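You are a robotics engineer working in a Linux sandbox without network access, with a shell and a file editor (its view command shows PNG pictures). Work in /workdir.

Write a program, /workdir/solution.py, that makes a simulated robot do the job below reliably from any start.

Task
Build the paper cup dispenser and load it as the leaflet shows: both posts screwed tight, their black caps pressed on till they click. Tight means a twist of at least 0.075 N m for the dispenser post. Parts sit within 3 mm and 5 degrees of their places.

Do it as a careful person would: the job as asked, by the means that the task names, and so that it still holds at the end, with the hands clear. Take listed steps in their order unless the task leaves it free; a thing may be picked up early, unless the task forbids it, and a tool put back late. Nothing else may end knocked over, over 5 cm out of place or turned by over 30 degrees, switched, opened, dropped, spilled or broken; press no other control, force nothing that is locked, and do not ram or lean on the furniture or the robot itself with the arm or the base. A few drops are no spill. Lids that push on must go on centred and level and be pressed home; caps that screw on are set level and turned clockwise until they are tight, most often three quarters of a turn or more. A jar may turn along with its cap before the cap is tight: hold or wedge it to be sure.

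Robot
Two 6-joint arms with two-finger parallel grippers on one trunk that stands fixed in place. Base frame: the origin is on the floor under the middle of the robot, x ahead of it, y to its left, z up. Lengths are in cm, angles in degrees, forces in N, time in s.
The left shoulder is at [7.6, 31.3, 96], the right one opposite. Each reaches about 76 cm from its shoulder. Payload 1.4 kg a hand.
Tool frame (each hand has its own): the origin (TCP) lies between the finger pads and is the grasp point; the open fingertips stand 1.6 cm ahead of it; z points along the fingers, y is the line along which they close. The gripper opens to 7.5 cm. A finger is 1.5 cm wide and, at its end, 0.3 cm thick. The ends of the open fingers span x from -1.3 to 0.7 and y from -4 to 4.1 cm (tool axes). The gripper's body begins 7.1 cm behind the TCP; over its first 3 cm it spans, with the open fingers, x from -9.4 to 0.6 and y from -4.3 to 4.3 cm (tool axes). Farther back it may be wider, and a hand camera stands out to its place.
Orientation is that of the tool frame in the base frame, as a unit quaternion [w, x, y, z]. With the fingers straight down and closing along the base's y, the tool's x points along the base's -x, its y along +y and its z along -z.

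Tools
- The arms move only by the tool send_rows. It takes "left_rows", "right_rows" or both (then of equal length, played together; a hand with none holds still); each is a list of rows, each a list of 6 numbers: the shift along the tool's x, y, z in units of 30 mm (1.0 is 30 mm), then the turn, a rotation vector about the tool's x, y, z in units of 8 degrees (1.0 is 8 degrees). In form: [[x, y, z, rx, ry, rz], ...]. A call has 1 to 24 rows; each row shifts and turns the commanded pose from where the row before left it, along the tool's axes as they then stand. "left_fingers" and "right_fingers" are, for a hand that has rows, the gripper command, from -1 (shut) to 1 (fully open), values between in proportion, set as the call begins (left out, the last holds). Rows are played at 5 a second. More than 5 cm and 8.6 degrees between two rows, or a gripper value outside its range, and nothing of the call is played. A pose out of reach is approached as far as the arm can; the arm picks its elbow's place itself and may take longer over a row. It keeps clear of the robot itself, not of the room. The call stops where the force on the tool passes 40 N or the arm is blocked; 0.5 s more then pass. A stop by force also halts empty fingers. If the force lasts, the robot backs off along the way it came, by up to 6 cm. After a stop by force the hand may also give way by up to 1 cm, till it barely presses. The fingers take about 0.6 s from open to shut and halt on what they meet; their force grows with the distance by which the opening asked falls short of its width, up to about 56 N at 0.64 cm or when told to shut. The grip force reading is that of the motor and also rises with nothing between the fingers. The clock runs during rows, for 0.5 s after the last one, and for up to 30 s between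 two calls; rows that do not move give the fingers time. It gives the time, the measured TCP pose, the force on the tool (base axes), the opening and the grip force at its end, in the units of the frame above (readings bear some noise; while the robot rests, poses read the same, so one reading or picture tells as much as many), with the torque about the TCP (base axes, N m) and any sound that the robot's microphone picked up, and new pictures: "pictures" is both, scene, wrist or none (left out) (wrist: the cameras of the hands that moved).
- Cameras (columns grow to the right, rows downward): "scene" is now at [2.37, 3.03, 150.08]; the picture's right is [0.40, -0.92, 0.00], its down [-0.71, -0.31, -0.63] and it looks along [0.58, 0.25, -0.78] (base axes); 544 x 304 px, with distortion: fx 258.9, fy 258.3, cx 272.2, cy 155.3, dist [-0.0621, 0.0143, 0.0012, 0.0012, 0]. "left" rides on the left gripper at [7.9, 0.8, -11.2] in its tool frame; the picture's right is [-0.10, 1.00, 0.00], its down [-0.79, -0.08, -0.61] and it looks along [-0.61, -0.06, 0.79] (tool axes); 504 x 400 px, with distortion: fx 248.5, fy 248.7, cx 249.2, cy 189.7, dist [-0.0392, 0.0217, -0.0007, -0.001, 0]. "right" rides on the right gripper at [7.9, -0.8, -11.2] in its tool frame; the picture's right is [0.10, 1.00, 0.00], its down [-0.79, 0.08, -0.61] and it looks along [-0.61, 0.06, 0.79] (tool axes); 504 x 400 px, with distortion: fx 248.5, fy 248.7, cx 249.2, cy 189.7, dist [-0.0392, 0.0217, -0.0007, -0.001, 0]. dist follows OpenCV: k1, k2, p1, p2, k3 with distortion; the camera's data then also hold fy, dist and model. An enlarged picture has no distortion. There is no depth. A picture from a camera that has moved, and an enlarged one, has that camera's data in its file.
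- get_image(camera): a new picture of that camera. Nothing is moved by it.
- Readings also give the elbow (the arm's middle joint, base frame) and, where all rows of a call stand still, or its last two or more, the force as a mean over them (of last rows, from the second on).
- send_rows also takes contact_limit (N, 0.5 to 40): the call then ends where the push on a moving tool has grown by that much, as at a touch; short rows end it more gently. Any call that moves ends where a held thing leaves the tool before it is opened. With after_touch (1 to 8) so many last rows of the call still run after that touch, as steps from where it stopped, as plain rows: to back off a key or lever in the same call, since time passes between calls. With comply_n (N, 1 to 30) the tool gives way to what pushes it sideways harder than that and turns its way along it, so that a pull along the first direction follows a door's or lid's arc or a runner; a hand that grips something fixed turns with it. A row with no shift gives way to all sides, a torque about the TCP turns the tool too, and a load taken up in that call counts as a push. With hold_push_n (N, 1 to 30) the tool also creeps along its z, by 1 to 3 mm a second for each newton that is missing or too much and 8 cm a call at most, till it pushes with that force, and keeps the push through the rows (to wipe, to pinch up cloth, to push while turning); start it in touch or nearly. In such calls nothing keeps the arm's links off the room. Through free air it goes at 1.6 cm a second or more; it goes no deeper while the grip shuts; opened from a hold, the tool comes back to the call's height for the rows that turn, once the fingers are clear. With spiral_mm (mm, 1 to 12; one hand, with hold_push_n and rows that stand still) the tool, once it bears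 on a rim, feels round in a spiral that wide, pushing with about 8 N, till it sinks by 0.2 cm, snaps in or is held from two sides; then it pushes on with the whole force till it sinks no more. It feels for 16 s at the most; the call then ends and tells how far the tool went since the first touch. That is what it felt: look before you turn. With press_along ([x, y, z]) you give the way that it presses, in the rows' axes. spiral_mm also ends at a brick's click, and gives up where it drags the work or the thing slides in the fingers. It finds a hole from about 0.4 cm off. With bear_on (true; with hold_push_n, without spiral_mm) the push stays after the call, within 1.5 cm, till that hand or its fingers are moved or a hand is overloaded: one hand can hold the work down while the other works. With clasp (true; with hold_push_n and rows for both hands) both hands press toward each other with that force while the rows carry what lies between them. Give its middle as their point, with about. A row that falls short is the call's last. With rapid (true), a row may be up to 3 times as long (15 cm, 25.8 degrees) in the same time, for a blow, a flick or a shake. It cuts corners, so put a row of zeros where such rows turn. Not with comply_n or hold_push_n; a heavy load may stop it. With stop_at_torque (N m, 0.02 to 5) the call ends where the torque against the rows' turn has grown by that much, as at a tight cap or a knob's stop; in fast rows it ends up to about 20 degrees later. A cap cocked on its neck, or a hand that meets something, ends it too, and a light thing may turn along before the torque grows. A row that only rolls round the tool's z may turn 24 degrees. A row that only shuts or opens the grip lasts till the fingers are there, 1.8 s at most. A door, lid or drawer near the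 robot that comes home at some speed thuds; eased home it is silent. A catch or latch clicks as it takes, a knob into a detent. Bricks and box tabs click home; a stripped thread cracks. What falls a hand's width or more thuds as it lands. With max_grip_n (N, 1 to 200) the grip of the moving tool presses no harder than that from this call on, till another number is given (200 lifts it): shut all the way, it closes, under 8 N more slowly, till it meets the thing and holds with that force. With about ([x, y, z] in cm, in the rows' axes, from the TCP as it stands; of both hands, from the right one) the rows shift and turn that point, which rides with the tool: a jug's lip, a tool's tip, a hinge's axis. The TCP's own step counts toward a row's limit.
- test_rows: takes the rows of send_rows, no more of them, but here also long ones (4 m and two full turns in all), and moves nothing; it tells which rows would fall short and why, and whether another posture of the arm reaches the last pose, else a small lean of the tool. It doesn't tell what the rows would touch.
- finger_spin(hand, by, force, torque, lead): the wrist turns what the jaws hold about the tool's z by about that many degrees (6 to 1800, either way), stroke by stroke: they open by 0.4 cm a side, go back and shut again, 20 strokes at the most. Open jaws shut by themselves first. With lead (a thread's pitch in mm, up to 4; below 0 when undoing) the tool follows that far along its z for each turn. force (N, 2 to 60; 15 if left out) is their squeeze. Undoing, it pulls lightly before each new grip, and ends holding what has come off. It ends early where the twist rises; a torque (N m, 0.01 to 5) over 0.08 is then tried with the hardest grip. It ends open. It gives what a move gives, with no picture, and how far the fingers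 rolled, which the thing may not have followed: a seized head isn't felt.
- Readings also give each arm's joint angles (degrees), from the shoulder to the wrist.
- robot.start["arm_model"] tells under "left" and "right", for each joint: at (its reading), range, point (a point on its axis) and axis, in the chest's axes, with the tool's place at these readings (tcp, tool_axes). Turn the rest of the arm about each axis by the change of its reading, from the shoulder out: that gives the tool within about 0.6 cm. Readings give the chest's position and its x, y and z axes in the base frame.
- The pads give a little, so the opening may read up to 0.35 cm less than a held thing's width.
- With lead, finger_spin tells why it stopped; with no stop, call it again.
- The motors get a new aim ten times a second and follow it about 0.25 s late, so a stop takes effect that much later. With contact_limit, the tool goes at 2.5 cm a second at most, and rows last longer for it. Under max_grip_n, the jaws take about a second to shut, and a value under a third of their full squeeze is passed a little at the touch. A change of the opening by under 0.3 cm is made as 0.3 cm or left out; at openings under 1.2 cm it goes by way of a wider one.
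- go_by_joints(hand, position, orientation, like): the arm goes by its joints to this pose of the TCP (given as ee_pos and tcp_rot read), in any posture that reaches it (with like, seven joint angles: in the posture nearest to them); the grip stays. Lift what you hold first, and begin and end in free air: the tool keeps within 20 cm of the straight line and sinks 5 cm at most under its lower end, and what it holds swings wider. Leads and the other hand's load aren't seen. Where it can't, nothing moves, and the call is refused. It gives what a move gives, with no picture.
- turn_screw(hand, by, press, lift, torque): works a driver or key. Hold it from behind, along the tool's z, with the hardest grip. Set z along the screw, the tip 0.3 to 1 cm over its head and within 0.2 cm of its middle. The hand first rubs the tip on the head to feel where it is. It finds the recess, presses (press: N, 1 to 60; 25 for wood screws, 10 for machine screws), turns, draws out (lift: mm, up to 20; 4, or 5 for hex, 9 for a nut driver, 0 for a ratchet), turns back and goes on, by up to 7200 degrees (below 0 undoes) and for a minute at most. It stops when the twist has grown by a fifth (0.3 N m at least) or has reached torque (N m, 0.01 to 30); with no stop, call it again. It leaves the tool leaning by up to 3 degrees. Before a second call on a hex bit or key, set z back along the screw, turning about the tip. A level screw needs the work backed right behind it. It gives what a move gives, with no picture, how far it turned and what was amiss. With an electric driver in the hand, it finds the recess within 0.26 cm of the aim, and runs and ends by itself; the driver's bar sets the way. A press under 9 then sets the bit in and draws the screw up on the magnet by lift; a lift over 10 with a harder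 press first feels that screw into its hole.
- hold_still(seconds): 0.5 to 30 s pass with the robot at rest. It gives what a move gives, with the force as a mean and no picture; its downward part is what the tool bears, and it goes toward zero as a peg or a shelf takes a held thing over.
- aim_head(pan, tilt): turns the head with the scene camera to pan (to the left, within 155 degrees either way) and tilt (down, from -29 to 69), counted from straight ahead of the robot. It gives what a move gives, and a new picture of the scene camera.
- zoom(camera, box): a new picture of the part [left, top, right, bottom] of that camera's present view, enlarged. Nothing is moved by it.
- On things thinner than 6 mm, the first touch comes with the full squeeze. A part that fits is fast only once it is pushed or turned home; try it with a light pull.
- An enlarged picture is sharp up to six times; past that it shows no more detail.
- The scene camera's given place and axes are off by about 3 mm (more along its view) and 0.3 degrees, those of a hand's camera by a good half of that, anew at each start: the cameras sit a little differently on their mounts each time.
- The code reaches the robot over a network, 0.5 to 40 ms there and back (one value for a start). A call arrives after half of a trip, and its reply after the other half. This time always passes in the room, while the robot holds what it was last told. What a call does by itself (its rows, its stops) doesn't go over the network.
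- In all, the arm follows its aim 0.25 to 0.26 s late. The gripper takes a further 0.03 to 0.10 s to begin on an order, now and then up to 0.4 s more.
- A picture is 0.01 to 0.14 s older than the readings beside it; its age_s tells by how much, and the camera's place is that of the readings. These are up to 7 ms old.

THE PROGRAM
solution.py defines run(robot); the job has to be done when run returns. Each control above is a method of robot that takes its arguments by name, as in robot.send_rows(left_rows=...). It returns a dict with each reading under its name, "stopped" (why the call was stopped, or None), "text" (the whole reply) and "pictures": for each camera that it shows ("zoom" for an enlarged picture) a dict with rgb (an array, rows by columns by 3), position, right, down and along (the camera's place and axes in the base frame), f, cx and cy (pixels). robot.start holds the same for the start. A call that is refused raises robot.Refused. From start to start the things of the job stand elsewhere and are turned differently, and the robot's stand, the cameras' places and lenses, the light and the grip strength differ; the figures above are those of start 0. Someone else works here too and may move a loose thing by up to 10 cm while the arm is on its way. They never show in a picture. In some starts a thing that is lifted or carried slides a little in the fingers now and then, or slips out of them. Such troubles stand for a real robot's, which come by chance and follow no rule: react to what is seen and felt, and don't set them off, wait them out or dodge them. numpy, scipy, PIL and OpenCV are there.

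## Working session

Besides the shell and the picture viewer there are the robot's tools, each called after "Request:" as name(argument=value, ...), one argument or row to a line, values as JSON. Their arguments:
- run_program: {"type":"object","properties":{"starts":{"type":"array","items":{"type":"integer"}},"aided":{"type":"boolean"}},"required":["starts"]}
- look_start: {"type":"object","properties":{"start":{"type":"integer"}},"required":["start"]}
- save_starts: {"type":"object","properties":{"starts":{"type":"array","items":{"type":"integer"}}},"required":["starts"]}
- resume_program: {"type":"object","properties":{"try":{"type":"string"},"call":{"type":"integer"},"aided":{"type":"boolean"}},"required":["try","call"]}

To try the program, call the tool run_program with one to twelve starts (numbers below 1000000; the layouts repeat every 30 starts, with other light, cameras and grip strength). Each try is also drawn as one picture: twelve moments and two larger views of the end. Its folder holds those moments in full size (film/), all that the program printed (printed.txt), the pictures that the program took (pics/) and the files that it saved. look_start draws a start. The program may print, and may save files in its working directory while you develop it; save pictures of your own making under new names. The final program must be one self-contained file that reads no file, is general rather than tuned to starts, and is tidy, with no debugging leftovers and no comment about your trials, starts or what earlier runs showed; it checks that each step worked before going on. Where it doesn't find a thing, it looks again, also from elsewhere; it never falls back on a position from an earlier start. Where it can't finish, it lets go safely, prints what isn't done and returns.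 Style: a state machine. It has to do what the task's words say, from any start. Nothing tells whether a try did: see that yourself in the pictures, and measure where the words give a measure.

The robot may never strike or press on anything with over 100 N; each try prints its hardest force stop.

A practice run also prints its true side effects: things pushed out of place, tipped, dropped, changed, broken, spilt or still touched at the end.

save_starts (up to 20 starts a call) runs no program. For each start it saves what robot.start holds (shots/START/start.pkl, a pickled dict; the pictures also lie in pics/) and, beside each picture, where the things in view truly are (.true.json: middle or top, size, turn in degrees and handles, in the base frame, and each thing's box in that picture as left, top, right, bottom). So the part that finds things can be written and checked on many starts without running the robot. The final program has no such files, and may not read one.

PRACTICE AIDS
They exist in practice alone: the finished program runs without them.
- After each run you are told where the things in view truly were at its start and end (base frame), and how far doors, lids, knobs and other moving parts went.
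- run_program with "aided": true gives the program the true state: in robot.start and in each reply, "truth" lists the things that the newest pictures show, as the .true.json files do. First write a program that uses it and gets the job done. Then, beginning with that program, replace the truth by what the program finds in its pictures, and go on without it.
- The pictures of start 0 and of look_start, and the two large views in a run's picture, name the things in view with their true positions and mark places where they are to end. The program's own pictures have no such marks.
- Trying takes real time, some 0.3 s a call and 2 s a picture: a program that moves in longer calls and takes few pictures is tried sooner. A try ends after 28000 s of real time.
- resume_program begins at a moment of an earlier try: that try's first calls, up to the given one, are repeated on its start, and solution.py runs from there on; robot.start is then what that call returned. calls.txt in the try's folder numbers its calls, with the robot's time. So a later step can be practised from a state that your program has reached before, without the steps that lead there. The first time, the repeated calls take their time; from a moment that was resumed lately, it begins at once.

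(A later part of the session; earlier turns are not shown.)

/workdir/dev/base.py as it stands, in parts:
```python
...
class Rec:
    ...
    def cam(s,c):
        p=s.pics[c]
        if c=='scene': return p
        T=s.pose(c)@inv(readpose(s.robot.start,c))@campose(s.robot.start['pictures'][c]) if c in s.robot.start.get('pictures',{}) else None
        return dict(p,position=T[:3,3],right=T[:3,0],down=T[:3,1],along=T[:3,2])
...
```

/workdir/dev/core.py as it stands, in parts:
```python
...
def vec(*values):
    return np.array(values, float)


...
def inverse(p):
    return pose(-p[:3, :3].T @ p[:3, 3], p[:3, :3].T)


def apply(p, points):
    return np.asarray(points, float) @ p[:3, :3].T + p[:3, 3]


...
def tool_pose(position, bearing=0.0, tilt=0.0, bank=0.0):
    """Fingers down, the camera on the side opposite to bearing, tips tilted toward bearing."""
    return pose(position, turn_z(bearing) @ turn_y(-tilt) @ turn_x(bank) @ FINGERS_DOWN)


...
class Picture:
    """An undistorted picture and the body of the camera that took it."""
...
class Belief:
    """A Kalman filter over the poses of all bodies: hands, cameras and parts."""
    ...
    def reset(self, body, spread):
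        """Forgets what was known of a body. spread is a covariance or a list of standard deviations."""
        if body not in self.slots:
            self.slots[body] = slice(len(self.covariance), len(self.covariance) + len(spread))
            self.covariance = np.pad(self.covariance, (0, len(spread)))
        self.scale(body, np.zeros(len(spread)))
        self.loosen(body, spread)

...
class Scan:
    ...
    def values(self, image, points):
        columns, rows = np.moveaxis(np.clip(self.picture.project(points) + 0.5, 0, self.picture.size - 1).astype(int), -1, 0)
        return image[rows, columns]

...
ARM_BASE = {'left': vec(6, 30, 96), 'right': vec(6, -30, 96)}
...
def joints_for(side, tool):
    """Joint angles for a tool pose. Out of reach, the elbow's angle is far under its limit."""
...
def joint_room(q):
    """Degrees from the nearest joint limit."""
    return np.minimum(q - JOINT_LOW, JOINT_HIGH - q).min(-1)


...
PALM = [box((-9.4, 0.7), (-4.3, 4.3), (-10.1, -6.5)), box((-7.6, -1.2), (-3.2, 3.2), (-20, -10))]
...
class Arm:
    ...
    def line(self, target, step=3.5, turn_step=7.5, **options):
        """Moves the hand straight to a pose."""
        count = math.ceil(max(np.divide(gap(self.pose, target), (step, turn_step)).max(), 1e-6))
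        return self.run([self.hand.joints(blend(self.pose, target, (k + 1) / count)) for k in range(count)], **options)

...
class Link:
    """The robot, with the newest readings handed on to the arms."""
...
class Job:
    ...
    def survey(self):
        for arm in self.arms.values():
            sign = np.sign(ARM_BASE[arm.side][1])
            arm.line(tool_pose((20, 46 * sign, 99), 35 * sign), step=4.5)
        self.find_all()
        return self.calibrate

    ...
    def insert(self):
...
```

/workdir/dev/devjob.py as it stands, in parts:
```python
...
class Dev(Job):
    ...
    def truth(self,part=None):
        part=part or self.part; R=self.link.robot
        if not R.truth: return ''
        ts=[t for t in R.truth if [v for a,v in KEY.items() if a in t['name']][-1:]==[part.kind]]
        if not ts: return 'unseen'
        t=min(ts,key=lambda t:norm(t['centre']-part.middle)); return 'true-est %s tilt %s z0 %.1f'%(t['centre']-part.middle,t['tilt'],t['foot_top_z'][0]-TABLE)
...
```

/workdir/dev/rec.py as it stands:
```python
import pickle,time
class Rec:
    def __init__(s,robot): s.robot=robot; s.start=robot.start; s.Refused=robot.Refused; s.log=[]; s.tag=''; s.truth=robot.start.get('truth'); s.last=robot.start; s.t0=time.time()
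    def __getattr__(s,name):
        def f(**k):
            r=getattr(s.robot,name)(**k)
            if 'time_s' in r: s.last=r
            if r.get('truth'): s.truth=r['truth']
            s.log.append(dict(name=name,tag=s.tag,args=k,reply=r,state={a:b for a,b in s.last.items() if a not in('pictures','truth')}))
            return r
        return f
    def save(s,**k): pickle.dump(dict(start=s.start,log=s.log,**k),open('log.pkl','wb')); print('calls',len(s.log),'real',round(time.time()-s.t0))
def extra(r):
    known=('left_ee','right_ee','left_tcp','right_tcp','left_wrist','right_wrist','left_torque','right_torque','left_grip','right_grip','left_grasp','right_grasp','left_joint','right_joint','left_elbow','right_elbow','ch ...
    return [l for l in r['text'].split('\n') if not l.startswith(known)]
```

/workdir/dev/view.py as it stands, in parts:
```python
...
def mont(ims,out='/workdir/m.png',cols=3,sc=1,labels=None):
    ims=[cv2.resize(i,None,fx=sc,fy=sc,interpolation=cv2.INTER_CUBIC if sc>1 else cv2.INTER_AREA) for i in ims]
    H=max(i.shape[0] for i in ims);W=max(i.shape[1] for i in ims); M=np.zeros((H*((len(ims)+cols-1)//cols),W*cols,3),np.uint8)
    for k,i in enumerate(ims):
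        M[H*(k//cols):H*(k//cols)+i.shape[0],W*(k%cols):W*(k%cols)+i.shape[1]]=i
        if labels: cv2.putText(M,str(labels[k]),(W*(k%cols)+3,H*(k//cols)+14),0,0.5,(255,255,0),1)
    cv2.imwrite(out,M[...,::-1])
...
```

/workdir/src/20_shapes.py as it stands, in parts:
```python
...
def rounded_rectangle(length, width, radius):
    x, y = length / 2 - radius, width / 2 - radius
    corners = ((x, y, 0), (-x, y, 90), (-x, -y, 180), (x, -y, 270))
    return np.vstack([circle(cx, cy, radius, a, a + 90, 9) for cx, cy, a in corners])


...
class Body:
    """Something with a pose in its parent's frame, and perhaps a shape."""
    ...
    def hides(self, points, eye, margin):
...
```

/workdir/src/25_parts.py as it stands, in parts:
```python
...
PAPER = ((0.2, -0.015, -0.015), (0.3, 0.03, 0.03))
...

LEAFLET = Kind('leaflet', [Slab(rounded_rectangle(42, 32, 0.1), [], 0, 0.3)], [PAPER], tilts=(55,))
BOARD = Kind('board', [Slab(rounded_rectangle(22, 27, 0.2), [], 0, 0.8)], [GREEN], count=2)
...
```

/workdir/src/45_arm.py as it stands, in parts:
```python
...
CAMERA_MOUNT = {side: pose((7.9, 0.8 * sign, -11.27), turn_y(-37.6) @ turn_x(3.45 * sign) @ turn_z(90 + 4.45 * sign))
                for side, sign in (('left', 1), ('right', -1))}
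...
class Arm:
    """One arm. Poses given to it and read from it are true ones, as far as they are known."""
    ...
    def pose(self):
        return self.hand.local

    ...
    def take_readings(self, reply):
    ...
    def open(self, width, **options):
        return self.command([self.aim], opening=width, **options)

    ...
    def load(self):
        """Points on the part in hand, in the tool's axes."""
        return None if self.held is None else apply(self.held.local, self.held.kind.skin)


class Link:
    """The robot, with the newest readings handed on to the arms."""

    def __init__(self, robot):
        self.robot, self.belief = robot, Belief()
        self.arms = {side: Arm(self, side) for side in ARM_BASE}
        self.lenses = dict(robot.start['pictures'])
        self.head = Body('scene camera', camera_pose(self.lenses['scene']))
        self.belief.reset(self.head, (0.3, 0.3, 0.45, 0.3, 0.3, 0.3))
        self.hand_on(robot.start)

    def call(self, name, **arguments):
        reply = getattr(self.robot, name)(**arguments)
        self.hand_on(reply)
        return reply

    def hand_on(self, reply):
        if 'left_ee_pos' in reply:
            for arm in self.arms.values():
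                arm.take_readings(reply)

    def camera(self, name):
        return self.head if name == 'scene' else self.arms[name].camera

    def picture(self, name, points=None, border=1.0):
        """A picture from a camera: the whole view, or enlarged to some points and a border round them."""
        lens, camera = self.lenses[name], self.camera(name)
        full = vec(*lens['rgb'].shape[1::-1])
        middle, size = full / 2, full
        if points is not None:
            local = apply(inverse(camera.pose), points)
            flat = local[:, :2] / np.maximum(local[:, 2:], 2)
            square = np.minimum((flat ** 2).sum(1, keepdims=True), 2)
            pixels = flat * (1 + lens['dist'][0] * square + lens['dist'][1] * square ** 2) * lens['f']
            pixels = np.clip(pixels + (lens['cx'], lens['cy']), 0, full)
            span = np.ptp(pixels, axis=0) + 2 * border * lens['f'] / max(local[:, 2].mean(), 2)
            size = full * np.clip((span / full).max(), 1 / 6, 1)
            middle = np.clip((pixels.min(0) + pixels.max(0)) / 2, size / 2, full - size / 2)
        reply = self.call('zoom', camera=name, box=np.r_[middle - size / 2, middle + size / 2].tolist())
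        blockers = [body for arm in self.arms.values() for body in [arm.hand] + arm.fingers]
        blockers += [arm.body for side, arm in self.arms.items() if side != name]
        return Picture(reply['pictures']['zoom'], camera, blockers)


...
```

```bash
cd /workdir && python - <<'E'
def sub(f,a,b,n=1):
    s=open(f).read(); assert s.count(a)>=1,(f,a); open(f,'w').write(s.replace(a,b) if n==0 else s.replace(a,b,n))
sub('src/25_parts.py',"rounded_rectangle(42, 32, 0.1), [], 0, 0.3)], [PAPER], tilts=(55,)","rounded_rectangle(42, 30.4, 0.1), [], 0, 0.3)], [PAPER], tilts=(60,)")
f='src/45_arm.py'
s=open(f).read(); a=s.index("class Link:")
s=s[:a]+'''class Link:
    """The robot, with the newest readings handed on to the arms."""

    def __init__(self, robot):
        self.robot, self.belief = robot, Belief()
        self.arms = {side: Arm(self, side) for side in ARM_BASE}
        self.hand_on(robot.start)
        self.lenses = {**robot.start['pictures'], **self.call('aim_head', pan=0, tilt=56)['pictures']}
        self.head = Body('scene camera', camera_pose(self.lenses['scene']))
        self.belief.reset(self.head, (0.3, 0.3, 0.45, 0.3, 0.3, 0.3))

    def call(self, name, **arguments):
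        reply = getattr(self.robot, name)(**arguments)
        self.hand_on(reply)
        return reply

    def hand_on(self, reply):
        if 'left_ee_pos' in reply:
            for arm in self.arms.values():
                arm.take_readings(reply)

    def camera(self, name):
        return self.head if name == 'scene' else self.arms[name].camera

    def blockers(self, name):
        hands = [body for arm in self.arms.values() for body in [arm.hand] + arm.fingers]
        return hands + [arm.body for side, arm in self.arms.items() if side != name]

    def frame(self, name, points, border):
        """The middle and the size of the part of a camera's view that holds some points, and the whole view's size."""
        lens = self.lenses[name]
        full = vec(*lens['rgb'].shape[1::-1])
        if points is None:
            return full / 2, full, full
        local = apply(inverse(self.camera(name).pose), points)
        flat = local[:, :2] / np.maximum(local[:, 2:], 2)
        square = np.minimum((flat ** 2).sum(1, keepdims=True), 2)
        pixels = flat * (1 + lens['dist'][0] * square + lens['dist'][1] * square ** 2) * lens['f'] + (lens['cx'], lens['cy'])
        pixels = np.clip(pixels, 0, full)
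        return (pixels.min(0) + pixels.max(0)) / 2, np.ptp(pixels, axis=0) + 2 * border * lens['f'] / max(local[:, 2].mean(), 2), full

    def zoom(self, name, middle, size, full):
        middle = np.clip(middle, size / 2, full - size / 2)
        return self.call('zoom', camera=name, box=np.r_[middle - size / 2, middle + size / 2].tolist())['pictures']['zoom']

    def picture(self, name, points=None):
        """A picture from a camera: the whole view, or enlarged to some points."""
        middle, span, full = self.frame(name, points, 1.0)
        data = self.zoom(name, middle, full * np.clip((span / full).max(), 1 / 6, 1), full)
        return Picture(data, self.camera(name), self.blockers(name))

    def panorama(self, name, points, columns):
        """A sharp picture of some points, put together from enlarged ones."""
        middle, span, full = self.frame(name, points, 0)
        counts = vec(columns, math.ceil(columns * span[1] / span[0] - 0.1))
        pitch = span / counts
        places = itertools.product(*[np.arange(count) - (count - 1) / 2 for count in counts])
        tiles = [self.zoom(name, middle + place * pitch, np.minimum(pitch + 14, full), full) for place in places]
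        return Picture(stitched(tiles), self.camera(name), self.blockers(name))


def stitched(tiles):
    """One picture from some that share their camera's place and axes."""
    f = max(tile['f'] for tile in tiles)
    starts = [-vec(tile['cx'], tile['cy']) * f / tile['f'] for tile in tiles]
    ends = [start + vec(*tile['rgb'].shape[1::-1]) * f / tile['f'] for start, tile in zip(starts, tiles)]
    low = np.min(starts, 0)
    size, total = (np.max(ends, 0) - low).astype(int), 0
    for start, tile in zip(starts, tiles):
        scale = f / tile['f']
        weight = 1e-3 + np.outer(*[np.minimum(np.bartlett(count) * count / 40, 1) for count in tile['rgb'].shape[:2]]) ** 2
        layers = np.dstack([tile['rgb'] * weight[..., None], weight]).astype(np.float32)
        matrix = np.c_[scale * np.eye(2), start - low + (scale - 1) / 2]
        total = total + cv2.warpAffine(layers, matrix, tuple(size), borderMode=cv2.BORDER_REPLICATE)
    return dict(rgb=np.rint(total[..., :3] / total[..., 3:]).astype(np.uint8), f=f, cx=-low[0], cy=-low[1])


def camera_pose(data):
    u, _, v = np.linalg.svd(np.stack([data['right'], data['down'], data['along']], 1))
    return pose(data['position'], u @ v)
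'''
open(f,'w').write(s)
E
cat > t8.py <<'E'
import sys; sys.path.insert(0,'dev')
from lab import *
S=[pickle.load(open(f'shots/{s}/start.pkl','rb')) for s in range(30)]
print(np.min([s['left_ee_pos'] for s in S],0),np.max([s['left_ee_pos'] for s in S],0),np.min([s['right_ee_pos'] for s in S],0),np.max([s['right_ee_pos'] for s in S],0))
for p,b,t in (((24,44,100),35,25),((24,48,101),40,28),((22,50,101),40,28),((24,50,102),35,30)):
    T=tool_pose(p,-b,t); q=joints_for('left',T); cam=T@CAMERA_MOUNT['left']
    pts=np.array([(30,40,73),(30,10,73),(30,-30,73),(55,45,73),(60,35,92),(70,20,80),(50,0,73),(60,-30,80)],float); l=apply(inverse(cam),pts)
    print(p,q,'room',joint_room(q),'cam',cam[:3,3],(l[:,:2]/l[:,2:]*248+(249,190)).round().astype(int).tolist(),Body('h',T,PALM).hides(pts,cam[:3,3],0).astype(int))
E
python t8.py
```

```text
[24.21  4.69 94.79] [ 37.04  53.52 101.51] [ 24.74 -59.    95.04] [ 35.85  -8.02 101.81]
(24, 44, 100) [ 45.43 -12.18 110.25  77.5  -24.63 -79.46] room 10.497049999210532 cam [ 14.69  51.49 106.88] [[247, 28], [132, 132], [63, 195], [352, 112], [333, 227], [287, 206], [184, 184], [154, 239]] [0 0 0 0 0 0 0 0]
(24, 48, 101) [ 53.84  -3.02 100.45  84.61 -27.93 -94.35] room 3.3895630207142915 cam [ 15.12  56.5  107.24] [[229, 31], [138, 133], [84, 192], [345, 101], [328, 214], [290, 195], [191, 177], [169, 228]] [0 0 0 0 0 0 0 0]
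(22, 50, 101) [  60.01   -0.86   98.42   87.71  -27.54 -101.31] room 0.28649775010005385 cam [ 13.12  58.5  107.24] [[231, 50], [143, 140], [89, 195], [340, 112], [324, 219], [289, 199], [193, 181], [171, 230]] [0 0 0 0 0 0 0 0]
(24, 50, 102) [ 57.64  -0.07  95.63  85.97 -29.96 -93.05] room 2.0337145770131855 cam [ 14.24  57.81 107.81] [[212, 26], [115, 120], [55, 178], [321, 102], [301, 208], [267, 188], [170, 167], [146, 219]] [0 0 0 0 0 0 0 0]
```

```bash
cd /workdir && cat > dev/exp.py <<'E'
from devjob import *
def go(robot):
    R=Rec(robot); link=Link(R); out={}; truth=list(robot.start['truth'])
    for arm in link.arms.values():
        sg=np.sign(ARM_BASE[arm.side][1]); arm.line(tool_pose((24,44*sg,100),-35*sg,25),step=4.5)
    pts=np.array([(x,y,z) for x,z,w in((24,73,52),(78,73,50),(66,93,48)) for y in(-w,0,w)],float)
    for n,c in (('scene',3),('left',2),('right',2)):
        for k,p in (('all',link.picture(n)),('pano',link.panorama(n,pts,c))):
            out[n,k]=(dict(rgb=p.rgb,f=p.f,cx=p.centre[0]+.5,cy=p.centre[1]+.5),p.camera.pose.copy())
    for e in R.log:
        for t in e['reply'].get('truth') or []:
            if not any(u['name']==t['name'] and norm(np.subtract(u['centre'],t['centre']))<1.5 for u in truth): truth.append(t)
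    link.robot=None; pickle.dump(dict(pics=out,truth=truth,link=link),open('survey.pkl','wb'))
    print([p['rgb'].shape[:2] for e in R.log for p in e['reply'].get('pictures',{}).values()][2:7],len(R.log))
E
python -c "
import sys; sys.path.insert(0,'dev'); import exp"
```

```text
(no output)
```

Request:
run_program(
  starts=[72,75],
  aided=true,
)

```text
start 72: the program ran to its end; ended at 6 s after 20 calls; force stops 0; side effects: none; picture: runs/021_start72/film.png
truly, at the start (base frame, cm): dispenser foot middle [52.2, 6.6, 74.1], turned -106.0 degrees; blue ring plate middle [47.5, 36.1, 75.0], turned -1.0 degrees; rubber collar middle [50.3, 25.1, 74.9], turned -91.0 degrees; clear dispenser tube middle [70.6, 27.3, 78.0], turned -128.0 degrees; white ring plate middle [49.3, -24.0, 75.0], turned 0.0 degrees; tasting cup stack middle [65.1, -9.7, 79.4], turned -4.0 degrees; dispenser lid middle [52.3, -13.0, 75.2], turned -90.0 degrees; dispenser post middle [61.1, 37.3, 83.1], turned -91.0 degrees; dispenser post middle [62.8, -25.5, 83.1], turned -90.0 degrees; post cap middle [43.0, 29.7, 74.8], turned -139.0 degrees; post cap middle [40.9, -14.0, 74.8], turned 165.0 degrees; second dispenser parts board middle [53.3, -18.5, 73.9], turned -90.0 degrees; first dispenser parts board middle [51.4, 30.5, 73.9], turned -91.0 degrees
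truly, at the end (base frame, cm): dispenser foot middle [52.2, 6.6, 74.1], turned -106.0 degrees; blue ring plate middle [47.5, 36.1, 75.0], turned -1.0 degrees; rubber collar middle [50.3, 25.1, 74.9], turned -91.0 degrees; clear dispenser tube middle [70.6, 27.3, 78.0], turned -128.0 degrees; white ring plate middle [49.3, -24.0, 75.0], turned 0.0 degrees; tasting cup stack middle [65.1, -9.7, 79.4], turned -4.0 degrees; dispenser lid middle [52.3, -13.0, 75.2], turned -90.0 degrees; dispenser post middle [61.1, 37.3, 83.1], turned -91.0 degrees; dispenser post middle [62.8, -25.5, 83.1], turned -90.0 degrees; post cap middle [43.0, 29.7, 74.8], turned -139.0 degrees; post cap middle [40.9, -14.0, 74.8], turned 165.0 degrees; first dispenser parts board middle [51.4, 30.5, 73.9], turned -91.0 degrees
[(307, 544), (307, 544), (307, 544), (307, 544), (307, 544)] 20

start 75: the program ran to its end; ended at 6 s after 20 calls; force stops 0; side effects: none; picture: runs/021_start75/film.png
truly, at the start (base frame, cm): dispenser foot middle [51.5, 3.4, 74.1], turned -92.0 degrees; blue ring plate middle [50.6, 36.1, 75.0], turned -2.0 degrees; rubber collar middle [50.8, 25.2, 74.9], turned 179.0 degrees; clear dispenser tube middle [70.0, 21.1, 78.4], turned 117.0 degrees; white ring plate middle [49.3, -24.0, 75.0], turned 0.0 degrees; tasting cup stack middle [71.8, -12.2, 78.6], turned 114.0 degrees; dispenser lid middle [52.3, -13.0, 75.2], turned -90.0 degrees; dispenser post middle [64.1, 37.2, 83.1], turned -92.0 degrees; dispenser post middle [62.8, -25.5, 83.1], turned -90.0 degrees; post cap middle [42.4, 27.9, 74.8], turned -164.0 degrees; post cap middle [40.6, -3.9, 74.0], turned -69.0 degrees; second dispenser parts board middle [53.3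, -18.5, 73.9], turned -90.0 degrees; first dispenser parts board middle [54.4, 30.5, 73.9], turned -92.0 degrees
truly, at the end (base frame, cm): dispenser foot middle [51.5, 3.4, 74.1], turned -92.0 degrees; blue ring plate middle [50.6, 36.1, 75.0], turned -2.0 degrees; rubber collar middle [50.8, 25.2, 74.9], turned 179.0 degrees; clear dispenser tube middle [70.0, 21.1, 78.4], turned 117.0 degrees; white ring plate middle [49.3, -24.0, 75.0], turned 0.0 degrees; tasting cup stack middle [71.8, -12.2, 78.6], turned 114.0 degrees; dispenser lid middle [52.3, -13.0, 75.2], turned -90.0 degrees; dispenser post middle [64.1, 37.2, 83.1], turned -92.0 degrees; dispenser post middle [62.8, -25.5, 83.1], turned -90.0 degrees; post cap middle [42.4, 27.9, 74.8], turned -164.0 degrees; post cap middle [40.6, -3.9, 74.0], turned -69.0 degrees; first dispenser parts board middle [54.4, 30.5, 73.9], turned -92.0 degrees
[(307, 544), (307, 544), (307, 544), (307, 544), (307, 544)] 20
```

```bash
cd /workdir && python - <<'E'
import sys; sys.path.insert(0,'dev')
from lab import *
D=pickle.load(open('runs/021_start75/survey.pkl','rb'))
for k,(d,c) in D['pics'].items(): print(k,d['rgb'].shape,round(d['f']))
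g=lambda k:(255*(D['pics'][k][0]['rgb']/255.)**0.7).astype(np.uint8)
a=g(('scene','pano')); b=[g((n,'pano')) for n in('left','right')]
mont([a],cols=1,out='m0.png'); mont(b,cols=2,out='m1.png',sc=0.8)
mont([cv2.imread(f)[...,::-1] for f in('m0.png','m1.png')],cols=1)
E
```

```text
('scene', 'all') (307, 544, 3) 224
('scene', 'pano') (578, 1352, 3) 868
('left', 'all') (396, 504, 3) 242
('left', 'pano') (716, 975, 3) 585
('right', 'all') (396, 504, 3) 242
('right', 'pano') (719, 978, 3) 584
```

View /workdir/m.png

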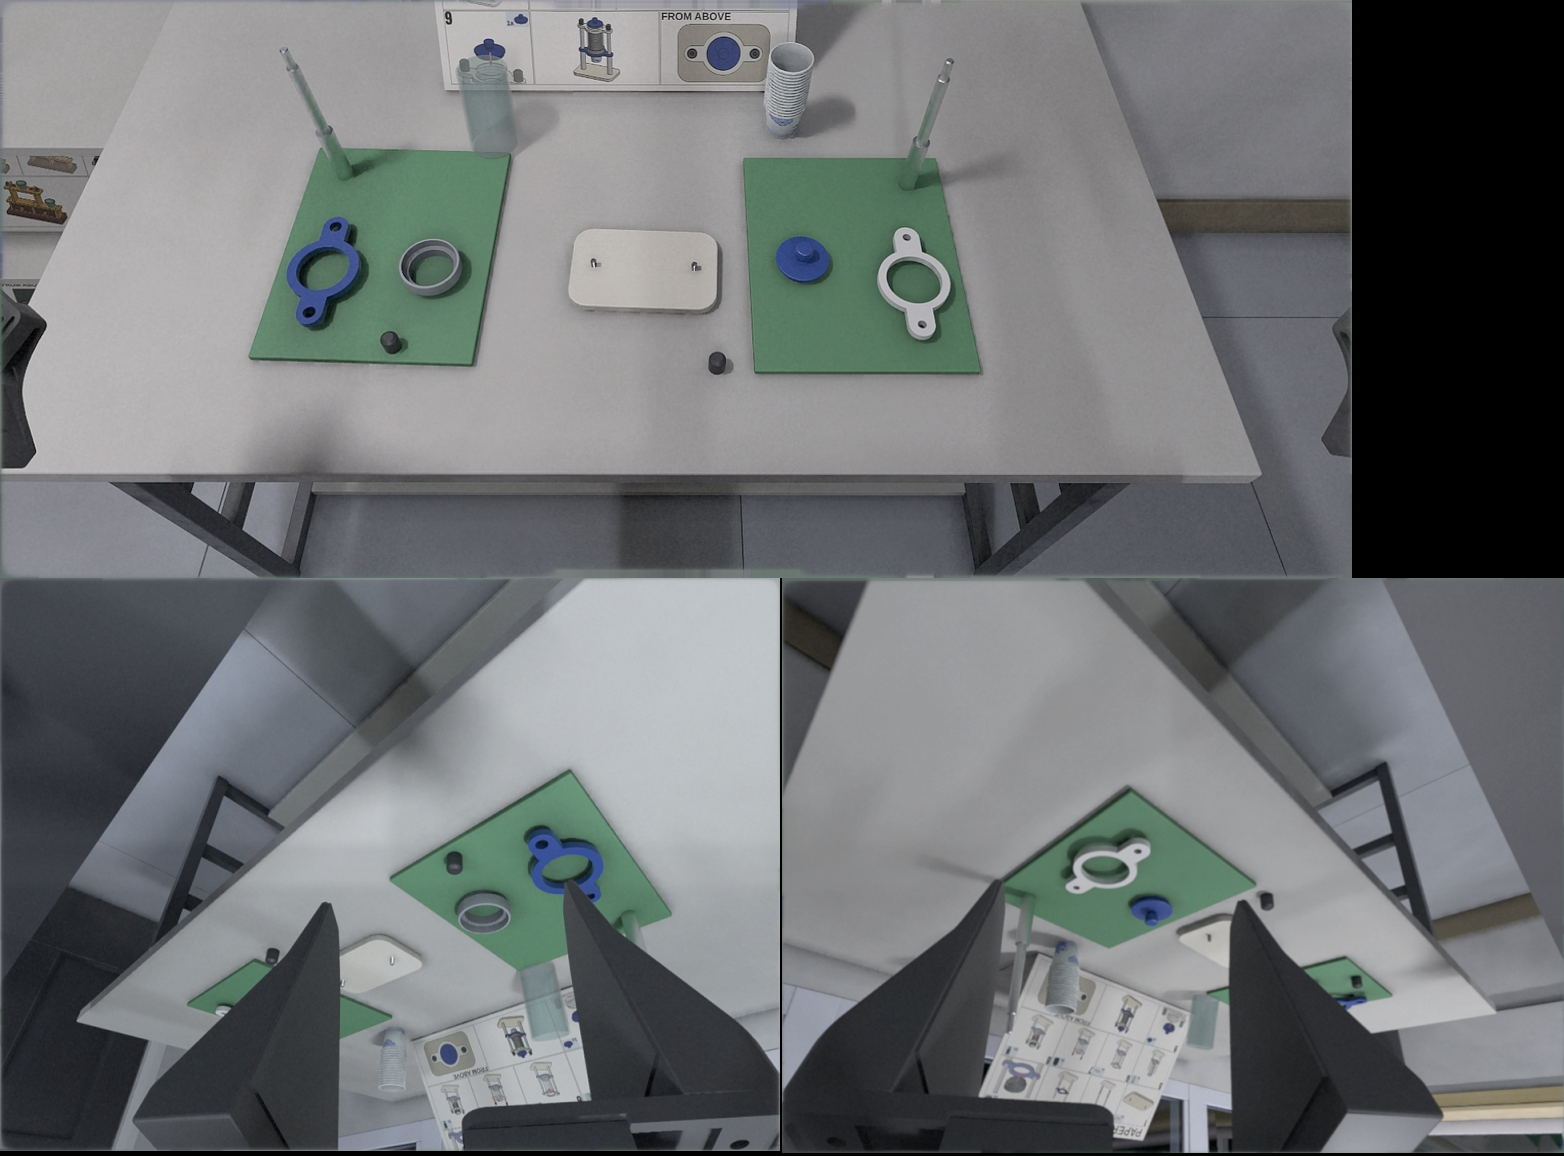

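```bash
cd /workdir && cat > t8.py <<'E'
import sys; sys.path.insert(0,'dev')
from lab import *
LAY=pickle.load(open('dev/layouts.pkl','rb'))
A=np.array([t['centre'] for L in LAY.values() for t in L if 'board' not in t['name']]); print(A.min(0),A.max(0))
for n in('foot','dispenser post','tube','cup stack','cap'):
    A=np.array([t['centre'] for L in LAY.values() for t in L if n in t['name']]); print(n,A.min(0),A.max(0))
for p,b,t in (((32,40,104),32,42),((32,42,102),30,42),((34,42,103),28,44),((34,44,102),30,45)):
    T=tool_pose(p,-b,t); q=joints_for('left',T); cam=T@CAMERA_MOUNT['left']
    pts=np.array([(30,40,73),(30,10,73),(55,50,73),(60,45,92),(60,28,92),(70,20,83),(50,0,73),(60,-30,80)],float); l=apply(inverse(cam),pts)
    print(p,q,'room %.0f'%joint_room(q),'cam',cam[:3,3],(l[:,:2]/l[:,2:]*248+(249,190)).round().astype(int).tolist())
E
python t8.py
```

```text
[ 28.3 -35.5  73.8] [76.2 48.5 83.1]
foot [41.  -5.9 74.1] [54.8 16.5 74.1]
dispenser post [ 46.5 -35.5  83.1] [64.1 48.5 83.1]
tube [51.9 11.6 75.7] [76.2 42.  78.8]
cup stack [ 51.  -29.2  75.4] [71.9 12.4 79.4]
cap [ 28.3 -26.1  73.8] [50.8 41.1 74.8]
(32, 40, 104) [ 36.22 -11.37 105.    67.91 -38.42 -61.74] room 20 cam [ 21.05  47.79 107.09] [[204, -247], [54, 2], [400, -43], [387, 119], [282, 149], [269, 132], [145, 90], [121, 159]]
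(32, 42, 102) [ 39.69  -9.55 108.01  64.19 -38.87 -63.52] room 24 cam [ 20.78  49.4  105.09] [[186, -200], [39, 16], [379, -15], [367, 138], [268, 163], [257, 142], [133, 100], [109, 165]]
(34, 42, 103) [ 37.74  -8.19 105.65  60.89 -39.29 -57.93] room 27 cam [ 22.45  49.05 105.62] [[157, -286], [2, -18], [373, -40], [357, 124], [255, 149], [245, 130], [114, 82], [91, 153]]
(34, 44, 102) [ 41.78  -4.08 104.2   62.51 -42.19 -65.03] room 25 cam [ 22.66  51.47 104.38] [[134, -250], [4, -1], [364, -35], [350, 129], [252, 154], [244, 132], [116, 88], [97, 155]]
```

```bash
cd /workdir && ls -la . src dev && wc -l src/*.py dev/*.py && nproc && free -g
```

```text
.:
total 5964
drwxr-xr-x  8 agent agent    4096 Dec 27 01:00 .
drwxr-xr-x 22 root  root     4096 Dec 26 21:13 ..
drwxr-xr-x  3 agent agent    4096 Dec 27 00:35 dev
-rw-r--r--  1 agent agent 1989236 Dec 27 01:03 m.png
-rw-r--r--  1 agent agent  945401 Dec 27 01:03 m0.png
-rw-r--r--  1 agent agent 1036399 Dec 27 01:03 m1.png
-rw-r--r--  1 agent agent 2058162 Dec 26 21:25 m2.png
drwxr-xr-x  2 agent agent    4096 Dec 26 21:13 pics
drwxr-xr-x 36 agent agent    4096 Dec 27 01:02 runs
drwxr-xr-x 32 agent agent    4096 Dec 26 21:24 shots
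-rw-r--r--  1 agent agent      91 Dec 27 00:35 solution.py
drwxr-xr-x  2 agent agent    4096 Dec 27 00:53 src
drwxr-xr-x  3 agent agent    4096 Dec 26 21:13 start0
-rw-r--r--  1 agent agent     834 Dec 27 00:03 t.py
-rw-r--r--  1 agent agent    2816 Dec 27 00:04 t2.py
-rw-r--r--  1 agent agent    1083 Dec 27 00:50 t3.py
-rw-r--r--  1 agent agent    1348 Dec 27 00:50 t4.py
-rw-r--r--  1 agent agent     536 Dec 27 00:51 t5.py
-rw-r--r--  1 agent agent    1292 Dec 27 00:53 t6.py
-rw-r--r--  1 agent agent    1399 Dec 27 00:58 t7.py
-rw-r--r--  1 agent agent     814 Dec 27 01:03 t8.py

dev:
total 240
drwxr-xr-x 3 agent agent  4096 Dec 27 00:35 .
drwxr-xr-x 8 agent agent  4096 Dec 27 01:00 ..
drwxr-xr-x 2 agent agent  4096 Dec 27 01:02 __pycache__
-rw-r--r-- 1 agent agent  5606 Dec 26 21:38 base.py
-rw-r--r-- 1 agent agent 26978 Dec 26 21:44 cal13.pkl
-rw-r--r-- 1 agent agent 83357 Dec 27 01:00 core.py
-rw-r--r-- 1 agent agent  4914 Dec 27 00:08 devjob.py
-rw-r--r-- 1 agent agent   975 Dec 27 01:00 exp.py
-rw-r--r-- 1 agent agent  3437 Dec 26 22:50 lab.py
-rw-r--r-- 1 agent agent 61572 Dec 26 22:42 layouts.pkl
-rw-r--r-- 1 agent agent  2150 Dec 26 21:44 old_dims.py
-rw-r--r-- 1 agent agent  1302 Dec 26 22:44 plantest.py
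-rw-r--r-- 1 agent agent  1109 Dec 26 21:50 rec.py
-rw-r--r-- 1 agent agent   771 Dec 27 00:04 replay.py
-rw-r--r-- 1 agent agent  6372 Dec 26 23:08 skills.py
-rw-r--r-- 1 agent agent  2585 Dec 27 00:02 view.py

src:
total 108
drwxr-xr-x 2 agent agent  4096 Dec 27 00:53 .
drwxr-xr-x 8 agent agent  4096 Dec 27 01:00 ..
-rw-r--r-- 1 agent agent   348 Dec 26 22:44 00_head.py
-rw-r--r-- 1 agent agent  2605 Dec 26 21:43 10_geometry.py
-rw-r--r-- 1 agent agent  9263 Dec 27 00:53 20_shapes.py
-rw-r--r-- 1 agent agent  7282 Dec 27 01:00 25_parts.py
-rw-r--r-- 1 agent agent 12230 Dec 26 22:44 30_fit.py
-rw-r--r-- 1 agent agent  7422 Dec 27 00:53 35_scan.py
-rw-r--r-- 1 agent agent  6053 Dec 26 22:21 40_kinematics.py
-rw-r--r-- 1 agent agent 16918 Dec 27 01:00 45_arm.py
-rw-r--r-- 1 agent agent 10360 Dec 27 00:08 50_planner.py
-rw-r--r-- 1 agent agent 10858 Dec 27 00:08 70_job.py
    13 src/00_head.py
   112 src/10_geometry.py
   212 src/20_shapes.py
   129 src/25_parts.py
   232 src/30_fit.py
   124 src/35_scan.py
   122 src/40_kinematics.py
   319 src/45_arm.py
   182 src/50_planner.py
   260 src/70_job.py
    98 dev/base.py
  1723 dev/core.py
    75 dev/devjob.py
    14 dev/exp.py
    63 dev/lab.py
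    29 dev/old_dims.py
    19 dev/plantest.py
    15 dev/rec.py
    14 dev/replay.py
    79 dev/skills.py
    32 dev/view.py
  3866 total
2
               total        used        free      shared  buff/cache   available
Mem:               3           0           3           0           0           3
Swap:              0           0           0
```

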